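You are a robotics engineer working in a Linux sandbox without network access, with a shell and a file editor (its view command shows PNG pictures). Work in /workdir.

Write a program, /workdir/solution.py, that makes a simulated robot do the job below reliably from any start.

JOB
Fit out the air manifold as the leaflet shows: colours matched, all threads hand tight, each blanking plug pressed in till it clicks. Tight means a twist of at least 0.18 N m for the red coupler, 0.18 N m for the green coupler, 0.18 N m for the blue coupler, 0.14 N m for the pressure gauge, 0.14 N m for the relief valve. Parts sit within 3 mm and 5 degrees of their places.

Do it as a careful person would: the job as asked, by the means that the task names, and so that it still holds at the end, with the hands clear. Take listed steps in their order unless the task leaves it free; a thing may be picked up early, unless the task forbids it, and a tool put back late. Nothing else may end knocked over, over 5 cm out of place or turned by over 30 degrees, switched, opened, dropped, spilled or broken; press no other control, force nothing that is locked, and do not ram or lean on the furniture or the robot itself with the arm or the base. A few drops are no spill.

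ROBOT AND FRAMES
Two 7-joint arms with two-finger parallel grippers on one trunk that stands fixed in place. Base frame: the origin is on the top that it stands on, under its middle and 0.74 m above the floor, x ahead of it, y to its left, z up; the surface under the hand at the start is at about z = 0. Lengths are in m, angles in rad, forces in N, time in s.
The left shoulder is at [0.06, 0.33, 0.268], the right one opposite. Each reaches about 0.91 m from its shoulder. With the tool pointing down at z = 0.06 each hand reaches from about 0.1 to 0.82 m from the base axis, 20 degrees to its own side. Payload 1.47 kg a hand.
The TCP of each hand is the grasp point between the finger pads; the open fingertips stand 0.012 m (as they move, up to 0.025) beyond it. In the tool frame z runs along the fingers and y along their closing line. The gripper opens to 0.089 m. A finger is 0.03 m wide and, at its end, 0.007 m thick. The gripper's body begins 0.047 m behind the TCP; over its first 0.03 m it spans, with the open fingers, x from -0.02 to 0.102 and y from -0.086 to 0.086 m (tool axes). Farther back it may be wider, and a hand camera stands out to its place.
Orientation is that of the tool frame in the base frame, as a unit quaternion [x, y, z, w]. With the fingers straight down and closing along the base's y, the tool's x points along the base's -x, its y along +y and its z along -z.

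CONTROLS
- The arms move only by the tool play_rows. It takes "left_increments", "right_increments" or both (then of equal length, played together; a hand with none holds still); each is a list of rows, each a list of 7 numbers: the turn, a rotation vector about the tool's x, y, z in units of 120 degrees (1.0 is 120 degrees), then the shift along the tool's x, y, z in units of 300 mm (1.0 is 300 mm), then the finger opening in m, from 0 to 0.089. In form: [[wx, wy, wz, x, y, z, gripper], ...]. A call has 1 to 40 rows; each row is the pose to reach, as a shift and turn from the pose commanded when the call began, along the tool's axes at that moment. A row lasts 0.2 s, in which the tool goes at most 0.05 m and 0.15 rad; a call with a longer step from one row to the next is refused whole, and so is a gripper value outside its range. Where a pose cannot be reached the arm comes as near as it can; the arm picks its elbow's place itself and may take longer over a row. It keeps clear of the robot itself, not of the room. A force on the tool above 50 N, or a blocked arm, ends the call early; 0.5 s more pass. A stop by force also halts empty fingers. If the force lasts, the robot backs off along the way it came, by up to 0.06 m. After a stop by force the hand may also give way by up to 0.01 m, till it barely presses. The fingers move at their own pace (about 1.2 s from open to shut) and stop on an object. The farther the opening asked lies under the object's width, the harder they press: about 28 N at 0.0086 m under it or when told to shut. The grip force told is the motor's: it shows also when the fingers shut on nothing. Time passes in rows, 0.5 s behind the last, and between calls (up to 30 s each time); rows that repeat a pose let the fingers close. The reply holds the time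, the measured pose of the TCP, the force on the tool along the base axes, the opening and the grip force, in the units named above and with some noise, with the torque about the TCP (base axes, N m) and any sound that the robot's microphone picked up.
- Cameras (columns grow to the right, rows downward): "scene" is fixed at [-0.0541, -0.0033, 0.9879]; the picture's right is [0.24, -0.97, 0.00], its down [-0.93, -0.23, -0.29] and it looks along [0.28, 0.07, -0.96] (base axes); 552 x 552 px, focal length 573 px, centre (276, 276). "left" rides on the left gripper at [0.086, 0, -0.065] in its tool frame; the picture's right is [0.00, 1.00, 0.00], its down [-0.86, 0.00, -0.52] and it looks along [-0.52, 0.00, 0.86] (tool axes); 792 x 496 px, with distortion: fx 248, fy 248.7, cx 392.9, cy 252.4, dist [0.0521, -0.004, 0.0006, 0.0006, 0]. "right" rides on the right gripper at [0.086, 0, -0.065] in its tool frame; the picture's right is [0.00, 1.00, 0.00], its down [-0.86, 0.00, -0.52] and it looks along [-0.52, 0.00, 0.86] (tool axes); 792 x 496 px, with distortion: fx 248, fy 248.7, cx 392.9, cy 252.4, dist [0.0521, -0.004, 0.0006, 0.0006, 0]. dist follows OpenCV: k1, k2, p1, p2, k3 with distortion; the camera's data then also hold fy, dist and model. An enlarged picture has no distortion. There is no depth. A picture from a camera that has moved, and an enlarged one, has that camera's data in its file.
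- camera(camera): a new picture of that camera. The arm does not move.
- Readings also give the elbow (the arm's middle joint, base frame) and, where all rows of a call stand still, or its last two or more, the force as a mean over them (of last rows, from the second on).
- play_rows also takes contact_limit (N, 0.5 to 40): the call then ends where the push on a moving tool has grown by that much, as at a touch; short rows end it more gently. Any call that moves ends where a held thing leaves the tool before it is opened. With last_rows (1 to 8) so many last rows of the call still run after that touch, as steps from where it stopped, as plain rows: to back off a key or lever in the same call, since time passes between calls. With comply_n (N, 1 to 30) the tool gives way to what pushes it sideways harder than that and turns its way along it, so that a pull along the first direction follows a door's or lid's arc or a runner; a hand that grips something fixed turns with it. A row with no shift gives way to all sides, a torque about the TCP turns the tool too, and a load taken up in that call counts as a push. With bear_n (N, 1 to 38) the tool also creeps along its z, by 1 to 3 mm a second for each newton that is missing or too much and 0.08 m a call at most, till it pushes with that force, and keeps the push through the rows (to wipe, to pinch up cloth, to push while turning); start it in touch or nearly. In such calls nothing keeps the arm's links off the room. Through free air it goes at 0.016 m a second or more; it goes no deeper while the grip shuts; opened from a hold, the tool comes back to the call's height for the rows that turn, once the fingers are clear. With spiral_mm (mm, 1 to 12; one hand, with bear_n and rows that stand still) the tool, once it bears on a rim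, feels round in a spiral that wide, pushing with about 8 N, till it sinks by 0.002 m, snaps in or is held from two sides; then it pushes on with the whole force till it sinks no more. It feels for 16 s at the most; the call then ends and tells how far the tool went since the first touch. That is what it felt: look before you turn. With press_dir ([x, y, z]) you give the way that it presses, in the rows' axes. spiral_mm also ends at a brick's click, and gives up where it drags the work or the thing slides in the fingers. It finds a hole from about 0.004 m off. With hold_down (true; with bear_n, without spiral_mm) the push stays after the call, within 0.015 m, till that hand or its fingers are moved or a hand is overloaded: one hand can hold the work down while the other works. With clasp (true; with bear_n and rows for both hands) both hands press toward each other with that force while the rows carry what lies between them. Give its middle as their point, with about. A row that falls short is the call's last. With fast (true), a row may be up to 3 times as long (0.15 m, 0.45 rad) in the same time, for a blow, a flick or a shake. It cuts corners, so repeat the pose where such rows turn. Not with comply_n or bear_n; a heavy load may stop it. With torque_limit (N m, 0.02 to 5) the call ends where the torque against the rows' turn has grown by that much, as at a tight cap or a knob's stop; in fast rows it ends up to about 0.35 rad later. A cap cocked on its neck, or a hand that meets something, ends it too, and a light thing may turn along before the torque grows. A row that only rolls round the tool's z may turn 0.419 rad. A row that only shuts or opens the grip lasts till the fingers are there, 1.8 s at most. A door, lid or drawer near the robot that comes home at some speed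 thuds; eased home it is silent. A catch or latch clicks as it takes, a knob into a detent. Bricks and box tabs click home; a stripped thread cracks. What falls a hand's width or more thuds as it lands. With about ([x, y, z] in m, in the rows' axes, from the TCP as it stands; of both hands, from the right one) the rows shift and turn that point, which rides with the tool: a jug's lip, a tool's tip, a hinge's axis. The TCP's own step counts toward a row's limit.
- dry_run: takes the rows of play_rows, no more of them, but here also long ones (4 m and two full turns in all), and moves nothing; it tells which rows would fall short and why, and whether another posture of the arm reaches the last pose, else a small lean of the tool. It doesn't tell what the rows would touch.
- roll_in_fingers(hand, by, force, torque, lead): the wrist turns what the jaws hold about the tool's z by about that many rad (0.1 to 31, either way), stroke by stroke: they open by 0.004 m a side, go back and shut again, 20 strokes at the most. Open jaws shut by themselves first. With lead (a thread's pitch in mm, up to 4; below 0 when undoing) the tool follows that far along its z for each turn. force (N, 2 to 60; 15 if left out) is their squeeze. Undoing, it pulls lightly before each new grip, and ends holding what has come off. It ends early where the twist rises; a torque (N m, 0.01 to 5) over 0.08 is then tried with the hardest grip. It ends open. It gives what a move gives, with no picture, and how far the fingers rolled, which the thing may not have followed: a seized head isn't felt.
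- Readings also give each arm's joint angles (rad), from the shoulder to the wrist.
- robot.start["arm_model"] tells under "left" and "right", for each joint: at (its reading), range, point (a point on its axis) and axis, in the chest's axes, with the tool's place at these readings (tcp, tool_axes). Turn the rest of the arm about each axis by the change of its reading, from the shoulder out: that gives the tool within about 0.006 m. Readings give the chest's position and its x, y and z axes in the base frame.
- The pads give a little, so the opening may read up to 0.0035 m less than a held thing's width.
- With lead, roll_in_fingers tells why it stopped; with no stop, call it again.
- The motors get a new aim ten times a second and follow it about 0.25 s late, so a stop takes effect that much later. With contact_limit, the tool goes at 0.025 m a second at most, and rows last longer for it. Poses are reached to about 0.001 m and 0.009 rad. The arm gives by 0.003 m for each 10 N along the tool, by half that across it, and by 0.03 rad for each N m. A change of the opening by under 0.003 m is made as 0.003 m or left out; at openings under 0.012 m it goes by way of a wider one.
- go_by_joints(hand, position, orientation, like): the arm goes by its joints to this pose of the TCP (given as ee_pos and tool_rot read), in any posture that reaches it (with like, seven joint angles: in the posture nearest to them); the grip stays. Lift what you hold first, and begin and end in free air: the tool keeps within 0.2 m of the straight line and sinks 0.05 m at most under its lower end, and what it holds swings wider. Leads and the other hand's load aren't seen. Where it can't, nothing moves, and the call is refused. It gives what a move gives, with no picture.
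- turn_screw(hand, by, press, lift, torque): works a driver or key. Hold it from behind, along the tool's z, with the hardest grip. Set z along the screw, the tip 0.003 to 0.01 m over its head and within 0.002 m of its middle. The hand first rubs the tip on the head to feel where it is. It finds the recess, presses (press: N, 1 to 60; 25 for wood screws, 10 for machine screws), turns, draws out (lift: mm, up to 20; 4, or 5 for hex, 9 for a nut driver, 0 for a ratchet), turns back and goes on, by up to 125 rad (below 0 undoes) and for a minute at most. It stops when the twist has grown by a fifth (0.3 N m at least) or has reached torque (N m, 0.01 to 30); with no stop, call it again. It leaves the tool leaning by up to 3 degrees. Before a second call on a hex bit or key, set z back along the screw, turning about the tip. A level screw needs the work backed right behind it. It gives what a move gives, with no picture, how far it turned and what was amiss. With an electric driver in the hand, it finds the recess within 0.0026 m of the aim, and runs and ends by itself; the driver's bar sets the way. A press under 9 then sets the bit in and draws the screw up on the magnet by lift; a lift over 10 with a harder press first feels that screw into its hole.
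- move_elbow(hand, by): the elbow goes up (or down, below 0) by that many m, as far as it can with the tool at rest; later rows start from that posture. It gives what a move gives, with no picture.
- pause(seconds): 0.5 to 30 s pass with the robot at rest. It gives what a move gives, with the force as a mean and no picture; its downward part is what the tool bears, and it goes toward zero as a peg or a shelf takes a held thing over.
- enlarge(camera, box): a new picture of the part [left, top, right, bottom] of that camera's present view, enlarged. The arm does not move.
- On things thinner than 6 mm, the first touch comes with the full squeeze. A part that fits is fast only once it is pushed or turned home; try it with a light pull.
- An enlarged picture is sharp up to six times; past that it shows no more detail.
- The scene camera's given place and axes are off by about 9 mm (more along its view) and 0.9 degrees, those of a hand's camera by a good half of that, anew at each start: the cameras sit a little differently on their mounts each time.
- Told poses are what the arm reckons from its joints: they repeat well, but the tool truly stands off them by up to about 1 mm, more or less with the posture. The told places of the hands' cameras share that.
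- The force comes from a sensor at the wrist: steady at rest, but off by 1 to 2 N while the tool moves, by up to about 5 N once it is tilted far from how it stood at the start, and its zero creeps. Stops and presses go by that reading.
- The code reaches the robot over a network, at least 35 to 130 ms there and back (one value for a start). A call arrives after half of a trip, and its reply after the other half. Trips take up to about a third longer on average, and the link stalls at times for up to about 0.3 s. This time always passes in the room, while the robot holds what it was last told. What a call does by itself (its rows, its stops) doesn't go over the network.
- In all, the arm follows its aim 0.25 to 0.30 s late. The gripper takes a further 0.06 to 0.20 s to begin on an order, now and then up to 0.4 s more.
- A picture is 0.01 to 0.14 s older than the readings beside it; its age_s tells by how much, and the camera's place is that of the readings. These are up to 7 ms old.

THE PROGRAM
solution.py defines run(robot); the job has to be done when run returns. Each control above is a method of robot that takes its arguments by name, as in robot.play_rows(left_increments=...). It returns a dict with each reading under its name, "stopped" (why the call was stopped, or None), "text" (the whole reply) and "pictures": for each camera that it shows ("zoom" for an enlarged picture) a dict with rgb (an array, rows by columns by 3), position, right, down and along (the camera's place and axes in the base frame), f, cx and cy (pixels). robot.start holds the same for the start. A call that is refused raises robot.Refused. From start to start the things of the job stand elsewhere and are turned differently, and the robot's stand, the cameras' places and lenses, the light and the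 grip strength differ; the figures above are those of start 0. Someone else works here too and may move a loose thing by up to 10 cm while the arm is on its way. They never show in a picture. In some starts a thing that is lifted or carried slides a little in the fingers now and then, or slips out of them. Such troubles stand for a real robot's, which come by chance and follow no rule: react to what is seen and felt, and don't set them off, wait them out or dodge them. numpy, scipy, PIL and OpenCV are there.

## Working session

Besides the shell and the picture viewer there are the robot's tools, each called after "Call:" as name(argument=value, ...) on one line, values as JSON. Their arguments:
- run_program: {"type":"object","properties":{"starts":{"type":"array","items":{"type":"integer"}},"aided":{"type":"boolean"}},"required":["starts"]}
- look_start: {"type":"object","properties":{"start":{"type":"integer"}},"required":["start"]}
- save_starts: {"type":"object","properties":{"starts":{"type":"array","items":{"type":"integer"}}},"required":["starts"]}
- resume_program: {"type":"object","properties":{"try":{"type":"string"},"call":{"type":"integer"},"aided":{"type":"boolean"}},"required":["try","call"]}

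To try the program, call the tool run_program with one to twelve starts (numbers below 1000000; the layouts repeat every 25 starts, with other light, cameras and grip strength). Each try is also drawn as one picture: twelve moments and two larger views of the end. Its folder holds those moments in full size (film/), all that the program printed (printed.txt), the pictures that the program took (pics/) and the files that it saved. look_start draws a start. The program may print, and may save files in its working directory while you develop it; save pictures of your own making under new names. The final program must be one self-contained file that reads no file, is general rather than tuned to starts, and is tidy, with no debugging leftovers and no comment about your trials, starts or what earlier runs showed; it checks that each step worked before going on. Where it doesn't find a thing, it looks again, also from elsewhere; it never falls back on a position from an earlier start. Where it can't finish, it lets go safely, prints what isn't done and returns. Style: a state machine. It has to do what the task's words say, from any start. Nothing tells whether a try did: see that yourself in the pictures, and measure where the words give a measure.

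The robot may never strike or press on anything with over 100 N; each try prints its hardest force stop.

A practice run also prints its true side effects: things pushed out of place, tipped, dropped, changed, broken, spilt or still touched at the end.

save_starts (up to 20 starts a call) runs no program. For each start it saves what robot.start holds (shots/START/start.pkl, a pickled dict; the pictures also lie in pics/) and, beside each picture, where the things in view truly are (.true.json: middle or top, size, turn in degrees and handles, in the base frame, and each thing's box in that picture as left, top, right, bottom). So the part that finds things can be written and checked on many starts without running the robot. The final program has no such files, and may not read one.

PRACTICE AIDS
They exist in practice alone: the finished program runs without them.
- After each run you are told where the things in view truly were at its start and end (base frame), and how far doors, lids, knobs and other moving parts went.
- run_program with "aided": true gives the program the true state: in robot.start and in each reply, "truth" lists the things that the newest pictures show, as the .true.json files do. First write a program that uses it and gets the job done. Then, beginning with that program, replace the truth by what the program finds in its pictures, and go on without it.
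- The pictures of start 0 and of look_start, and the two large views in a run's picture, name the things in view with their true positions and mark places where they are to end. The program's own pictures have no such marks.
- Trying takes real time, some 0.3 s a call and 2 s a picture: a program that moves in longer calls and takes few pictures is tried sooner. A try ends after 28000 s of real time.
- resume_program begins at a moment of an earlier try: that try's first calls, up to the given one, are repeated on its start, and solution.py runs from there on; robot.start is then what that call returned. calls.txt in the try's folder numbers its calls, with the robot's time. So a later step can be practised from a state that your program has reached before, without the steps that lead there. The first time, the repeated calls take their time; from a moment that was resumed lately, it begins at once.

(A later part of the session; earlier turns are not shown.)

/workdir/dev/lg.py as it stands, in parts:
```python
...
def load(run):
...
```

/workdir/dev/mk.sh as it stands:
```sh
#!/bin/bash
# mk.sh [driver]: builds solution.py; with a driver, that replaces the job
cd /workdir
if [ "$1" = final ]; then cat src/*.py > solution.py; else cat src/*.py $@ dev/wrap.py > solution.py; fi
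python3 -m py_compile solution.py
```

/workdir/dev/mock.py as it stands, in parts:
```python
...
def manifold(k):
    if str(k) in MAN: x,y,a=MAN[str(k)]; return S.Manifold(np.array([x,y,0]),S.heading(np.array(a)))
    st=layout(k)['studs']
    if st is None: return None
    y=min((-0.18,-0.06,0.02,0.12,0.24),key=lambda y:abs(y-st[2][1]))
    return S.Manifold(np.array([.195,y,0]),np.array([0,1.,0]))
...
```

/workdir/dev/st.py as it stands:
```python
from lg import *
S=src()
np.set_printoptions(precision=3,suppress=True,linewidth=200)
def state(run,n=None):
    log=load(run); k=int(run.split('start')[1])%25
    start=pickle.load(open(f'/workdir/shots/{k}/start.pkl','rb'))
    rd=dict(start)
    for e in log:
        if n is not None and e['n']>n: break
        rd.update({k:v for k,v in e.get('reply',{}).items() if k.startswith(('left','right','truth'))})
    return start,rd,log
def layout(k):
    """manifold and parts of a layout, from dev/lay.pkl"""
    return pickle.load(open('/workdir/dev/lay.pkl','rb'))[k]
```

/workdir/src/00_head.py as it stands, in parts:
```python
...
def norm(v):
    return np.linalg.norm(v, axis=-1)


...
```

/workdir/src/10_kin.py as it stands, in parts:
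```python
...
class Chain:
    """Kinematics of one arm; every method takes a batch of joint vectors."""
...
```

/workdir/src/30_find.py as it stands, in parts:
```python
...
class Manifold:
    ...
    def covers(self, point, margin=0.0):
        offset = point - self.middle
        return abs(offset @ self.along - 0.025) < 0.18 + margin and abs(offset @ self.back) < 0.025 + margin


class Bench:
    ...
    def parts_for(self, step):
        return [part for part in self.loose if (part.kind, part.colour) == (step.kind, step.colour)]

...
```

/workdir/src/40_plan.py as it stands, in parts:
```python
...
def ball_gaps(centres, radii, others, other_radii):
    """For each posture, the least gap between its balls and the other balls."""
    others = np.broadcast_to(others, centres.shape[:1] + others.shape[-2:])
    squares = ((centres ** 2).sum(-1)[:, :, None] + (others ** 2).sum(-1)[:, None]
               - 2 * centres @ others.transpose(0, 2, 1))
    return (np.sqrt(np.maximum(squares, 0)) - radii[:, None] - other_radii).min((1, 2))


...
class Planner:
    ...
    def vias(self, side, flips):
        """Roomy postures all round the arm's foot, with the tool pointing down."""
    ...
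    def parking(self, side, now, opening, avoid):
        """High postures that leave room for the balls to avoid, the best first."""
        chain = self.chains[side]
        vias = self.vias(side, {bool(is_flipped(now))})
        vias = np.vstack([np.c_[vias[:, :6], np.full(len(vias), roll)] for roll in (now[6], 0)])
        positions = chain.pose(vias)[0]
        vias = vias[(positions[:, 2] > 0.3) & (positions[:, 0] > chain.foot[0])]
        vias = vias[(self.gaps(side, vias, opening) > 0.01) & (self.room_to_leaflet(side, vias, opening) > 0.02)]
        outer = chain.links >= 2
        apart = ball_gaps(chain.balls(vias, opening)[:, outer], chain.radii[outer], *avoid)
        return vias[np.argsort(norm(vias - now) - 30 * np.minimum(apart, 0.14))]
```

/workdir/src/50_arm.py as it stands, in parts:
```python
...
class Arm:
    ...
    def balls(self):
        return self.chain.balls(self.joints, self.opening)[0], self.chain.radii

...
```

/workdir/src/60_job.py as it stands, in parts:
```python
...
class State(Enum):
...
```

```bash
cd /workdir && python3 - <<'E'
p='src/40_plan.py'; s=open(p).read()
a=s.index('        outer = chain.links >= 2\n')
s=s[:a]+'''        balls = chain.balls(vias, opening).reshape(-1, 1, 3)
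        apart = ball_gaps(balls, np.zeros(1), *avoid).reshape(-1, len(chain.radii)) - chain.radii
        return vias[np.argsort(norm(vias - now) + 150 * (np.maximum(0, 0.14 - apart) ** 2).sum(1))]
'''
open(p,'w').write(s)
E
cd dev; OMP_NUM_THREADS=1 python3 m1.py 6 ; cd ..; cat > dev/trace.py <<'E'

# ---- development tracing
QUIET = {'orient', 'calibrate', 'survey', 'choose', 'grasp', 'carry', 'seat', 'approach', 'tighten', 'press', 'check', 'finish'}
def _traced(name):
    f = getattr(Job, name)
    def g(self, *a, **k):
        SPY.tag = f"{name} {self.step.port + ' ' + self.step.kind.name if self.step else ''}"; n = SPY.n; held = self.held
        r = f(self, *a, **k)
        if name not in QUIET: print(f'[{n}] {name} -> {r.name}', *([self.doubtful.middle, 'found', [(p.middle, round(p.tilt, 2)) for p in self.bench.parts_for(self.step) if p.measured]] if name == 'examine' else []))
        if name == 'choose' and r is State.GRASP and (self.plan.part.measured or not self.plan.to_port): p = self.plan; print(f'[{n}] {self.step}: {p.pick.side} lean {p.pick.lean:.2f}>{p.place.lean:.2f} port={p.to_port} cost {p.cost:.0f} w {p.width}')
        if name == 'carry' and self.held is not held: print(f'[{n}] {self.step} slid', ((self.held.top - held.top) * 1e3).round(1))
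        if name == 'survey':
            pickle.dump(dict(M=(self.bench.manifold.middle, self.bench.manifold.along), **{s: a.mount for s, a in self.arms.items()}), open('state.pkl', 'wb'))
            if len(self.bench.loose) != 11: print('found', len(self.bench.loose))
        if name == 'finish': print('calls', SPY.n, 'clock', SPY.clock)
        return r
    setattr(Job, name, g)
for _s in State:
    if hasattr(Job, _s.name.lower()): _traced(_s.name.lower())
E
dev/mk.sh dev/trace.py
```

```text
6 lF-0.33:21>r:0 l-0.33:15>l:0 l:2 r:3 r:1 r:1 l:1 r-0.13:4>r:2 l:0 r:2 r:2 | apart 0.040 calls 161 24s
```

Call:
run_program(starts=[14,21,7,13], aided=true)

```text
start 14: the program ran to its end; ended at 234 s after 184 calls; force stops 0; side effects: none; picture: runs/026_start14/film.png
truly, at the start (base frame, m): sealing ring middle [0.078, 0.179, 0.015], turned -90.0 degrees; sealing ring middle [0.077, 0.099, 0.015], turned -90.0 degrees; sealing ring middle [0.21, -0.445, 0.015], turned -52.0 degrees; red coupler middle [0.143, 0.098, 0.028], turned -90.0 degrees; red blanking plug middle [0.209, 0.098, 0.027], turned -90.0 degrees; green coupler middle [0.262, -0.404, 0.028], turned -52.0 degrees; green blanking plug middle [0.314, -0.363, 0.027], turned -52.0 degrees; blue coupler middle [0.312, -0.467, 0.028], turned -52.0 degrees; blue blanking plug middle [0.363, -0.426, 0.027], turned -52.0 degrees; pressure gauge middle [0.189, 0.18, 0.024], turned -90.0 degrees; relief valve middle [0.26, -0.507, 0.029], turned -52.0 degrees; leaflet middle [0.534, -0.263, 0.133], turned -92.0 degrees; parts board middle [0.144, 0.138, 0.011], turned -90.0 degrees
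truly, at the end (base frame, m): sealing ring middle [0.195, -0.118, 0.048], turned -89.0 degrees; sealing ring middle [0.195, -0.18, 0.048], turned -124.0 degrees; sealing ring middle [0.195, -0.242, 0.048], turned 54.0 degrees; red coupler middle [0.131, 0.141, 0.019], turned -164.0 degrees; red blanking plug middle [0.209, 0.098, 0.027], turned -90.0 degrees; green coupler middle [0.262, -0.404, 0.028], turned -52.0 degrees; green blanking plug middle [0.314, -0.363, 0.027], turned -52.0 degrees; blue coupler middle [0.312, -0.467, 0.028], turned -52.0 degrees; blue blanking plug middle [0.363, -0.426, 0.027], turned -52.0 degrees; pressure gauge middle [0.189, 0.18, 0.024], turned -90.0 degrees; relief valve middle [0.26, -0.507, 0.029], turned -52.0 degrees; parts board middle [0.144, 0.138, 0.011], turned -90.0 degrees; parts board middle [0.287, -0.435, 0.011], turned -52.0 degrees; leaflet middle [0.534, -0.263, 0.133], turned -92.0 degrees
[143] sealing ring on the blue port slid [ 2.4  0.  -2.1]
coupler on the red port: the left hand was stopped: stopped in row 5 (left hand): the held thing left the tool; the commanded pose is now the measured one
[173] recover -> EXAMINE
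Traceback (most recent call last):
  File "solution.py", line 1811, in run
    try: _run(SPY)
         ~~~~^^^^^
  File "solution.py", line 1766, in run
    Job(robot).run()
    ~~~~~~~~~~~~~~^^
  File "solution.py", line 1307, in run
    state = getattr(self, state.name.lower())()
  File "solution.py", line 1774, in g
    r = f(self, *a, **k)
  File "solution.py", line 1522, in examine
    heights += [MANIFOLD_TOP, part.kind.seated - part.kind.length] * manifold.covers(part.middle, 0.03)
               ~~~~~~~~~~~~~~~~~~~~~~~~~~~~~~~~~~~~~~~~~~~~~~~~~~~~^~~~~~~~~~~~~~~~~~~~~~~~~~~~~~~~~~~~
TypeError: can't multiply sequence by non-int of type 'numpy.bool'

start 21: the program ran to its end; ended at 1095 s after 388 calls; force stops 0; side effects: none; picture: runs/026_start21/film.png
truly, at the start (base frame, m): sealing ring middle [0.278, 0.602, 0.015], turned -123.0 degrees; sealing ring middle [0.235, 0.535, 0.015], turned -123.0 degrees; sealing ring middle [0.144, -0.003, 0.015], turned -115.0 degrees; red coupler middle [0.29, 0.499, 0.028], turned -123.0 degrees; red blanking plug middle [0.346, 0.463, 0.027], turned -123.0 degrees; green coupler middle [0.205, -0.03, 0.028], turned -115.0 degrees; green blanking plug middle [0.265, -0.058, 0.027], turned -115.0 degrees; blue coupler middle [0.171, -0.103, 0.028], turned -115.0 degrees; blue blanking plug middle [0.231, -0.131, 0.027], turned -115.0 degrees; pressure gauge middle [0.372, 0.544, 0.024], turned -123.0 degrees; relief valve middle [0.111, -0.076, 0.029], turned -115.0 degrees; leaflet middle [0.564, 0.107, 0.133], turned -96.0 degrees; parts board middle [0.188, -0.067, 0.011], turned -115.0 degrees; parts board middle [0.312, 0.533, 0.011], turned -123.0 degrees; can of leak finder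 middle [0.605, 0.72, 0.103], turned -90.0 degrees
truly, at the end (base frame, m): sealing ring middle [0.194, 0.282, 0.048], turned 141.0 degrees; sealing ring middle [0.195, 0.22, 0.048], turned 144.0 degrees; sealing ring middle [0.195, 0.158, 0.048], turned -163.0 degrees; red coupler middle [0.195, 0.282, 0.073], turned 154.0 degrees; red blanking plug middle [0.195, 0.282, 0.101], turned -87.0 degrees; green coupler middle [0.195, 0.22, 0.073], turned -89.0 degrees; green blanking plug middle [0.195, 0.22, 0.101], turned -102.0 degrees; blue coupler middle [0.195, 0.158, 0.073], turned -98.0 degrees; blue blanking plug middle [0.195, 0.158, 0.101], turned -102.0 degrees; pressure gauge middle [0.195, 0.355, 0.065], turned 86.0 degrees; relief valve middle [0.195, 0.095, 0.07], turned -53.0 degrees; parts board middle [0.188, -0.066, 0.011], turned -115.0 degrees; leaflet middle [0.564, 0.107, 0.133], turned -96.0 degrees; bottle of descaler middle [0.585, -0.55, 0.1], turned -90.0 degrees; parts board middle [0.312, 0.533, 0.011], turned -123.0 degrees
calls 388 clock 1095.2

start 7: the program ran to its end; ended at 470 s after 273 calls; force stops 0; side effects: none; picture: runs/026_start7/film.png
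truly, at the start (base frame, m): sealing ring middle [0.148, 0.221, 0.015], turned -115.0 degrees; sealing ring middle [0.115, 0.148, 0.015], turned -115.0 degrees; sealing ring middle [0.286, -0.418, 0.015], turned -87.0 degrees; red coupler middle [0.175, 0.121, 0.028], turned -115.0 degrees; red blanking plug middle [0.235, 0.093, 0.027], turned -115.0 degrees; green coupler middle [0.352, -0.415, 0.028], turned -87.0 degrees; green blanking plug middle [0.418, -0.411, 0.027], turned -87.0 degrees; blue coupler middle [0.356, -0.495, 0.028], turned -87.0 degrees; blue blanking plug middle [0.422, -0.491, 0.027], turned -87.0 degrees; pressure gauge middle [0.25, 0.176, 0.024], turned -115.0 degrees; relief valve middle [0.29, -0.498, 0.029], turned -87.0 degrees; leaflet middle [0.562, -0.103, 0.133], turned -97.0 degrees; parts board middle [0.354, -0.455, 0.011], turned -87.0 degrees; parts board middle [0.191, 0.157, 0.011], turned -115.0 degrees
truly, at the end (base frame, m): sealing ring middle [0.195, -0.118, 0.048], turned -129.0 degrees; sealing ring middle [0.194, -0.18, 0.048], turned -31.0 degrees; sealing ring middle [0.195, -0.242, 0.048], turned 56.0 degrees; red coupler middle [0.195, -0.118, 0.073], turned -110.0 degrees; red blanking plug middle [0.235, 0.093, 0.027], turned -115.0 degrees; green coupler middle [0.195, -0.18, 0.076], turned 176.0 degrees; green blanking plug middle [0.418, -0.411, 0.027], turned -87.0 degrees; blue coupler middle [0.356, -0.495, 0.028], turned -87.0 degrees; blue blanking plug middle [0.422, -0.491, 0.027], turned -87.0 degrees; pressure gauge middle [0.25, 0.176, 0.024], turned -115.0 degrees; relief valve middle [0.29, -0.498, 0.029], turned -87.0 degrees; parts board middle [0.354, -0.455, 0.011], turned -87.0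 degrees; parts board middle [0.191, 0.157, 0.011], turned -115.0 degrees; can of leak finder middle [0.605, 0.32, 0.103], turned -90.0 degrees; leaflet middle [0.562, -0.103, 0.133], turned -97.0 degrees
[95] sealing ring on the red port slid [-2.1  0.   0.8]
[204] coupler on the green port slid [-2.3  0.  -0.1]
coupler on the green port: the turning was stopped: the arm has no room for the strokes
coupler on the green port: the right hand does not reach its goal
coupler on the green port: the right hand does not reach its goal
coupler on the green port: the right hand does not reach its goal
coupler on the green port: the right hand does not reach its goal
coupler on the green port: the right hand does not reach its goal
coupler on the green port: the right hand does not reach its goal
coupler on the green port: the right hand does not reach its goal
coupler on the green port: the right hand does not reach its goal
coupler on the green port: the right hand does not reach its goal
coupler on the green port: the right hand does not reach its goal
coupler on the green port: the right hand does not reach its goal
coupler on the green port: the right hand does not reach its goal
coupler on the green port: the right hand does not reach its goal
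coupler on the green port: the right hand does not reach its goal
coupler on the green port: the right hand does not reach its goal
coupler on the green port: the right hand does not reach its goal
coupler on the green port: the right hand does not reach its goal
coupler on the green port: the right hand does not reach its goal
coupler on the green port: the right hand does not reach its goal
the hands are not clear: the right hand does not reach its goal
not done: coupler on the green port
not done: coupler on the blue port
not done: pressure gauge on the gauge port
not done: relief valve on the valve port
not done: blanking plug on the red port
not done: blanking plug on the green port
not done: blanking plug on the blue port
calls 273 clock 469.6

start 13: the program ran to its end; ended at 929 s after 332 calls; force stops 0; side effects: none; picture: runs/026_start13/film.png
truly, at the start (base frame, m): sealing ring middle [0.249, 0.372, 0.015], turned -125.0 degrees; sealing ring middle [0.203, 0.307, 0.015], turned -125.0 degrees; sealing ring middle [0.216, -0.312, 0.015], turned -58.0 degrees; red coupler middle [0.257, 0.269, 0.028], turned -125.0 degrees; red blanking plug middle [0.311, 0.23, 0.027], turned -125.0 degrees; green coupler middle [0.271, -0.276, 0.028], turned -58.0 degrees; green blanking plug middle [0.327, -0.241, 0.027], turned -58.0 degrees; blue coupler middle [0.314, -0.344, 0.028], turned -58.0 degrees; blue blanking plug middle [0.37, -0.309, 0.027], turned -58.0 degrees; pressure gauge middle [0.341, 0.31, 0.024], turned -125.0 degrees; relief valve middle [0.258, -0.379, 0.029], turned -58.0 degrees; leaflet middle [0.555, -0.054, 0.133], turned -88.0 degrees; parts board middle [0.293, -0.31, 0.011], turned -58.0 degrees
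truly, at the end (base frame, m): sealing ring middle [0.195, 0.082, 0.048], turned 165.0 degrees; sealing ring middle [0.195, 0.02, 0.048], turned -173.0 degrees; sealing ring middle [0.195, -0.043, 0.048], turned 1.0 degrees; red coupler middle [0.195, 0.082, 0.073], turned -91.0 degrees; red blanking plug middle [0.195, 0.082, 0.101], turned -173.0 degrees; green coupler middle [0.195, 0.02, 0.073], turned -85.0 degrees; green blanking plug middle [0.327, -0.241, 0.027], turned -58.0 degrees; blue coupler middle [0.195, -0.042, 0.073], turned -15.0 degrees; blue blanking plug middle [0.37, -0.309, 0.027], turned -58.0 degrees; pressure gauge middle [0.195, 0.155, 0.065], turned -84.0 degrees; relief valve middle [0.195, -0.105, 0.07], turned -6.0 degrees; parts board middle [0.293, -0.31, 0.011], turned -58.0 degrees; leaflet middle [0.555, -0.054, 0.133], turned -88.0 degrees; parts board middle [0.28, 0.301, 0.011], turned -125.0 degrees; can of leak finder middle [0.605, 0.52, 0.103], turned -90.0 degrees
[221] coupler on the blue port slid [-2.3  0.   0.4]
[300] blanking plug on the red port slid [-2.6  0.   0.9]
Traceback (most recent call last):
  File "solution.py", line 1811, in run
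    try: _run(SPY)
         ~~~~^^^^^
  File "solution.py", line 1766, in run
    Job(robot).run()
    ~~~~~~~~~~~~~~^^
  File "solution.py", line 1307, in run
    state = getattr(self, state.name.lower())()
  File "solution.py", line 1774, in g
    r = f(self, *a, **k)
  File "solution.py", line 1522, in examine
    heights += [MANIFOLD_TOP, part.kind.seated - part.kind.length] * manifold.covers(part.middle, 0.03)
               ~~~~~~~~~~~~~~~~~~~~~~~~~~~~~~~~~~~~~~~~~~~~~~~~~~~~^~~~~~~~~~~~~~~~~~~~~~~~~~~~~~~~~~~~
TypeError: can't multiply sequence by non-int of type 'numpy.bool'
```

```bash
cd /workdir && wc -l src/*.py | tail -1 && python3 - <<'E'
p='src/30_find.py'; s=open(p).read()
s=s.replace("return abs(offset @ self.along - 0.025) < 0.18 + margin and abs(offset @ self.back) < 0.025 + margin","return bool(abs(offset @ self.along - 0.025) < 0.18 + margin and abs(offset @ self.back) < 0.025 + margin)")
open(p,'w').write(s)
E
cd dev; python3 calls.py 026_start7 205-216 | cut -c1-330; python3 - <<'E'
from st import *
log=load('026_start7')
for e in log:
    if 207<=e['n']<=214 and 'reply' in e and 'right_joint angles' in e['reply']: print(e['n'],e['name'],np.array(e['reply']['right_joint angles']),e['reply']['right_elbow'])
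start,_,_=state('026_start7'); print(S.Chain(start,'right').limits.T)
E
python3 ev.py 026
```

```text
 1766 total
205 carry green  r go_by_   -> [ 195.  -179.6  194.7] F [ 0.1  0.  -0.4] w 26.9 t 369.0 
206 carry green  r play_r  5r [ 0.   0.  72.3] -> [ 194.  -178.8  122.8] F [ 0.  -0.1 -0.3] w 26.9 t 371.5 
209 seat green c r play_r {'contact_limit': 8} 5r [ 2.   0.1 20.1] -> [ 193.5 -181.2  102.6] F [ 0.1 -0.1 -0.6] w 26.9 t 374.9 
210 seat green c r play_r {'contact_limit': 7} 9r [-0.   0.  13.5] -> [ 194.9 -180.8   92.1] F [0.2 0.  1.1] w 26.9 t 377.1 stopped in row 8 (right hand): CONTACT
211 seat green c r play_r  1r [0 0 0] -> [ 194.9 -180.8   92. ] F [ 0.2 -0.1  0.3] w 38.6 t 378.4 
212 tighten gree r play_r {'contact_limit': 8} 3r [-1.8  1.1 -0.4] -> [ 194.2 -179.6   91.9] F [ 0.4 -0.2  0.4] w 38.6 t 379.7 
213 tighten gree r roll_i {'by': 31, 'lead': 1.337, 'torque': 0.28}  -> [ 194.3 -181.6   92.4] F [-0.1 -0.3  0.6] w 26.9 t 416.2 fingers rolled: 3.194 | strokes: 7 | stopped: the arm has no room for the strokes
214 recover gree r play_r  1r [0 0 0] -> [ 194.3 -181.6   92.3] F [-0.1 -0.3  0.5] w 38.6 t 417.5 
215 recover gree r play_r  8r [   0.    -0.5 -102.6] -> [ 194.4 -181.6   92.3] F [-0.2 -0.3  0.4] w 38.6 t 418.4 
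216 recover gree r play_r  8r [  -0.    -0.5 -102.7] -> [ 194.4 -181.6   92.3] F [ 0.  -0.2  0.5] w 38.6 t 419.3 
209 play_rows [ 1.878 -0.319 -0.862  2.658  2.779 -0.726 -0.147] [0.1159, -0.3749, 0.5569]
210 play_rows [ 1.901 -0.278 -0.906  2.663  2.794 -0.681 -0.178] [0.1149, -0.363, 0.5591]
211 play_rows [ 1.901 -0.278 -0.906  2.663  2.794 -0.681 -0.178] [0.1149, -0.363, 0.5591]
212 play_rows [ 1.906 -0.274 -0.906  2.662  2.8   -0.679 -0.176] [0.1149, -0.3619, 0.5591]
213 roll_in_fingers [ 1.136 -0.157 -0.276  2.646  3.079 -0.649  3.049] [0.0751, -0.3322, 0.565]
214 play_rows [ 1.136 -0.157 -0.276  2.646  3.079 -0.649  3.049] [0.0751, -0.3322, 0.565]
[[-3.054 -2.025 -3.054 -0.052 -3.054 -1.658 -3.054]
 [ 3.054  2.059  3.054  3.159  3.054  3.107  3.054]]
13 | 168 carry red coupler SLIDE [ 0.  0. -0.] tilt 12
13 | 169 carry red coupler SLIDE [-0.  0. -0.] tilt 0
13 | 196 carry green coupler SLIDE [0. 0. 0.] tilt 11
13 | 197 carry green coupler SLIDE [-1.  0. -0.] tilt 0
14 | 97 carry red sealing ring SLIDE [1. 0. 0.] tilt 4
14 | 98 carry red sealing ring SLIDE [-0.  1.  0.] tilt 0
14 | 173 grasp red coupler STOP stopped in row 5 (left hand): the held thing left the tool; the commanded pose is now the measured o
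14 | 173 grasp red coupler NEW PLACE red coupler [131. 141.  19.] tilt 90 hand [143.  99. 138.]
21 | 259 carry gauge pressure gauge SLIDE [-0.  0. -0.] tilt 7
21 | 260 carry gauge pressure gauge SLIDE [0. 1. 1.] tilt 0
21 | 310 carry red blanking plug SLIDE [-0.  1.  1.] tilt 5
21 | 311 carry red blanking plug SLIDE [ 1. -0. -0.] tilt 0
21 | 343 carry green blanking plug SLIDE [-1.  0.  1.] tilt 4
21 | 344 carry green blanking plug SLIDE [ 0.  1. -0.] tilt 0
7 | 123 carry green sealing ring SLIDE [ 0. -0. -0.] tilt 4
7 | 124 carry green sealing ring SLIDE [-0.  0. -0.] tilt 0
7 | 213 tighten green coupler STOP the arm has no room for the strokes
```

```bash
cd /workdir; wc -l src/*; cat src/00_head.py src/10_kin.py src/20_view.py
```

```text
   48 src/00_head.py
   89 src/10_kin.py
   50 src/20_view.py
   97 src/25_rims.py
   84 src/27_shape.py
  339 src/30_find.py
  225 src/40_plan.py
  130 src/45_transfer.py
  162 src/50_arm.py
   23 src/55_calib.py
  519 src/60_job.py
 1766 total
"""Fits out the air manifold in the leaflet's order: rings, couplers, gauge, relief valve, plugs."""
from dataclasses import dataclass, field, replace
from enum import Enum, auto
from itertools import compress, product
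from typing import NamedTuple

import cv2
import numpy as np
from scipy.ndimage import gaussian_filter1d
from scipy.optimize import least_squares
from scipy.spatial.transform import Rotation

UP = np.array([0.0, 0.0, 1.0])
SIDES = ("left", "right")
ALL_YAWS = np.arange(-np.pi, np.pi, np.pi / 15)


class Setback(Exception):
    """A step did not work; the state machine looks again and decides how to go on."""


def norm(v):
    return np.linalg.norm(v, axis=-1)


def unit(v):
    return np.asarray(v, float) / norm(v)[..., None]


def heading(angle):
    return np.stack([np.cos(angle), np.sin(angle), 0 * angle], -1)


def azimuth(v):
    return np.arctan2(v[..., 1], v[..., 0])


def wrap(angle):
    return (angle + np.pi) % (2 * np.pi) - np.pi


def at_height(point, z):
    return np.array([point[0], point[1], z], float)


def tool_down(yaw, lean=0.0):
    """Tool axes with the fingers down and the camera toward yaw; a positive lean raises the camera."""
    return Rotation.from_euler("ZY", [yaw, -lean]).as_matrix() @ np.diag([1.0, -1.0, -1.0])


# ---------------------------------------------------------------- the robot's shape

FOLDED = np.array([0, 0, 0, np.pi, 0, 0, 0.0])
# Balls that cover the right arm when folded: link, x, y, z from its foot, radius.
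ARM_BALLS = np.array([
    [0, 0, 0, -.01, .063], [0, 0, 0, .04, .047], [0, 0, 0, .065, .047], [0, 0, 0, .09, .047],
    [0, 0, 0, .115, .047], [0, 0, 0, .14, .047], [1, 0, 0, .165, .043], [1, 0, 0, .19, .043],
    [1, 0, 0, .215, .041], [1, 0, 0, .24, .041], [1, 0, 0, .267, .058], [1, 0, .04, .267, .047],
    [2, 0, .08, .267, .05], [2, 0, .08, .32, .05], [2, 0, .04, .37, .05], [2, 0, 0, .37, .052],
    [2, 0, 0, .42, .048], [3, 0, 0, .47, .047], [3, .02, 0, .52, .047], [3, .052, 0, .56, .055],
    [4, .052, -.07, .56, .052], [4, .09, -.07, .51, .043], [4, .13, -.04, .47, .045],
    [4, .13, 0, .47, .048], [4, .13, 0, .41, .04], [5, .13, 0, .36, .04], [5, .13, -.035, .315, .03],
    [5, .13, -.065, .27, .03], [5, .13, -.05, .218, .045], [6, .13, .02, .218, .045],
    [6, .206, 0, .218, .039], [6, .206, 0, .185, .033], [6, .206, 0, .16, .033]])
# Balls that cover the right hand: x, y, z in the tool frame, radius, share of the opening added to y.
HAND_BALLS = np.array([
    [0, 0, -.16, .037, 0], [-.035, -.008, -.144, .012, 0], [-.032, .008, -.086, .025, 0],
    [0, .012, -.125, .03, 0], [0, -.012, -.125, .03, 0], [0, .02, -.09, .029, 0],
    [0, -.02, -.09, .029, 0], [0, .02, -.068, .026, 0], [0, -.02, -.068, .026, 0],
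    [.055, 0, -.095, .012, 0], [.086, 0, -.067, .021, 0], [0, .022, -.05, .022, .5],
    [0, -.022, -.05, .022, -.5], [0, .008, -.015, .015, .5], [0, -.008, -.015, .015, -.5],
    [0, .002, .009, .01, .5], [0, -.002, .009, .01, -.5]])
FINGER_BALLS = 4
WIDE_OPEN, FINGERTIP, FINGER_HALF_WIDTH = 0.089, 0.0247, 0.015
SHOULDER_SWEEP = np.array([0, 0, 0.28, 0.128])
# Balls that cover the camera mast between the arms: x, y, z, radius.
MAST_BALLS = np.array(
    [[0, 0, .02, .05], [0, 0, .06, .04]]
    + [[x, y, .102, .014] for x in (.058, .035, .01, -.02, -.05, -.08) for y in (-.015, .015)]
    + [[-.18 * h, 0, .115 + h, .022] for h in np.arange(0, .7, .035)])


class Chain:
    """Kinematics of one arm; every method takes a batch of joint vectors."""

    def __init__(self, start, side):
        model, chest = start["arm_model"][side], np.array(start["chest position"])
        self.zero, self.limits = np.array(model["at"]), np.array(model["range"])
        self.points, self.axes = np.array(model["point"]) + chest, unit(model["axis"])
        self.tcp = np.array(model["tcp"]) + chest
        self.tool = Rotation.from_matrix(np.array(model["tool_axes"]).T).as_matrix()
        self.foot = at_height(self.points[0], 0)
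        self.mirror = np.array([1, -1 if side == "left" else 1, 1])
        links = ARM_BALLS[:, 0].astype(int)
        turns, shifts = self.frames(FOLDED)
        centres = ARM_BALLS[:, 1:4] * self.mirror + self.foot
        self.ball_places = np.einsum("kji,kj->ki", turns[0, links], centres - shifts[0, links])
        self.links = np.r_[links, np.full(len(HAND_BALLS), 7)]
        self.radii = np.r_[ARM_BALLS[:, 4], HAND_BALLS[:, 3]]

    def frames(self, joints):
        joints = np.atleast_2d(joints)
        turns, shifts = [np.tile(np.eye(3), (len(joints), 1, 1))], [np.zeros((len(joints), 3))]
        for axis, point, angle in zip(self.axes, self.points, (joints - self.zero).T):
            turn = Rotation.from_rotvec(np.outer(angle, axis)).as_matrix()
            shifts.append(shifts[-1] + np.einsum("nij,nj->ni", turns[-1], point - turn @ point))
            turns.append(turns[-1] @ turn)
        return np.stack(turns, 1), np.stack(shifts, 1)

    def pose(self, joints):
        turns, shifts = self.frames(joints)
        return turns[:, 7] @ self.tcp + shifts[:, 7], turns[:, 7] @ self.tool

    def balls(self, joints, opening):
        turns, shifts = self.frames(joints)
        links = self.links[:len(ARM_BALLS)]
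        arm = np.einsum("nkij,kj->nki", turns[:, links], self.ball_places) + shifts[:, links]
        hand = (HAND_BALLS[:, :3] + np.outer(HAND_BALLS[:, 4], [0, opening, 0])) * self.mirror
        hand = hand @ self.tool.T + self.tcp
        return np.concatenate([arm, np.einsum("nij,kj->nki", turns[:, 7], hand) + shifts[:, 7:]], 1)

    def solve(self, position, axes, joints, rounds=30):
        """Moves the joints by least change to the tool pose; returns them and which got there."""
        joints = np.array(np.atleast_2d(joints), float)
        for _ in range(rounds):
            turns, shifts = self.frames(joints)
            tcp = turns[:, 7] @ self.tcp + shifts[:, 7]
            twist = Rotation.from_matrix(axes @ (turns[:, 7] @ self.tool).transpose(0, 2, 1))
            error = np.concatenate([position - tcp, 0.3 * twist.as_rotvec()], 1)
            spin = np.einsum("nkij,kj->nki", turns[:, :7], self.axes)
            pivot = np.einsum("nkij,kj->nki", turns[:, :7], self.points) + shifts[:, :7]
            jac = np.concatenate([np.cross(spin, tcp[:, None] - pivot), 0.3 * spin], 2)
            gram = jac.transpose(0, 2, 1) @ jac + 1e-4 * np.eye(6)
            step = (jac @ np.linalg.solve(gram, error[..., None]))[..., 0]
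            joints += step * np.minimum(1, 0.4 / (np.abs(step).max(1, keepdims=True) + 1e-9))
            joints[:, :6] = np.clip(joints[:, :6], *(self.limits[:6] + [0.02, -0.02]).T)
        return joints, norm(error) < 5e-4


# ---------------------------------------------------------------- pictures

class View:
    """One picture with its camera; mount is the camera's shift and turn from its told place."""

    def __init__(self, picture, mount=np.zeros(6)):
        self.rgb = np.asarray(picture["rgb"])
        axes = np.column_stack([picture["right"], picture["down"], picture["along"]])
        self.told = np.array(picture["position"], float), Rotation.from_matrix(axes).as_matrix()
        self.focus = np.array([picture["f"], picture.get("fy", picture["f"])])
        self.centre = np.array([picture["cx"], picture["cy"]]) - 0.5
        self.dist = np.array(picture.get("dist", np.zeros(5)), float)
        self.size = np.array(self.rgb.shape[1::-1])
        self.set_mount(mount)

    def set_mount(self, mount):
        position, axes = self.told
        self.position = position + axes @ mount[:3]
        self.axes = axes @ Rotation.from_rotvec(mount[3:]).as_matrix()

    def project(self, points):
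        local = (np.asarray(points, float) - self.position) @ self.axes
        depth = np.maximum(local[..., 2], 0.35 * norm(local))
        x, y = local[..., 0] / depth, local[..., 1] / depth
        k1, k2, p1, p2, k3 = self.dist
        r2 = x * x + y * y
        gain = 1 + r2 * (k1 + r2 * (k2 + r2 * k3))
        bent = np.stack([x * gain + 2 * p1 * x * y + p2 * (r2 + 2 * x * x),
                         y * gain + p1 * (r2 + 2 * y * y) + 2 * p2 * x * y], -1)
        return np.where(local[..., 2:] >= depth[..., None], bent * self.focus + self.centre, -1e3)

    def sees(self, points, margin=0):
        pixels = self.project(points)
        return np.all((pixels >= margin) & (pixels <= self.size - 1 - margin), axis=-1)

    def rays(self, pixels):
        flat = (np.asarray(pixels, float).reshape(-1, 1, 2) - self.centre) / self.focus
        flat = cv2.undistortPoints(flat, np.eye(3), self.dist).reshape(np.shape(pixels))
        return unit(np.concatenate([flat, np.ones(flat.shape[:-1] + (1,))], -1) @ self.axes.T)

    def on_plane(self, pixels, z):
        rays = self.rays(pixels)
        return self.position + rays * (z - self.position[2]) / np.minimum(rays[..., 2:], -1e-3)

    def sample(self, points, image=None):
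        """Colours at points of the room, given as a two-dimensional array of points."""
        pixels = self.project(points).astype(np.float32)
        return cv2.remap(self.rgb if image is None else image, pixels, None, cv2.INTER_LINEAR)
```

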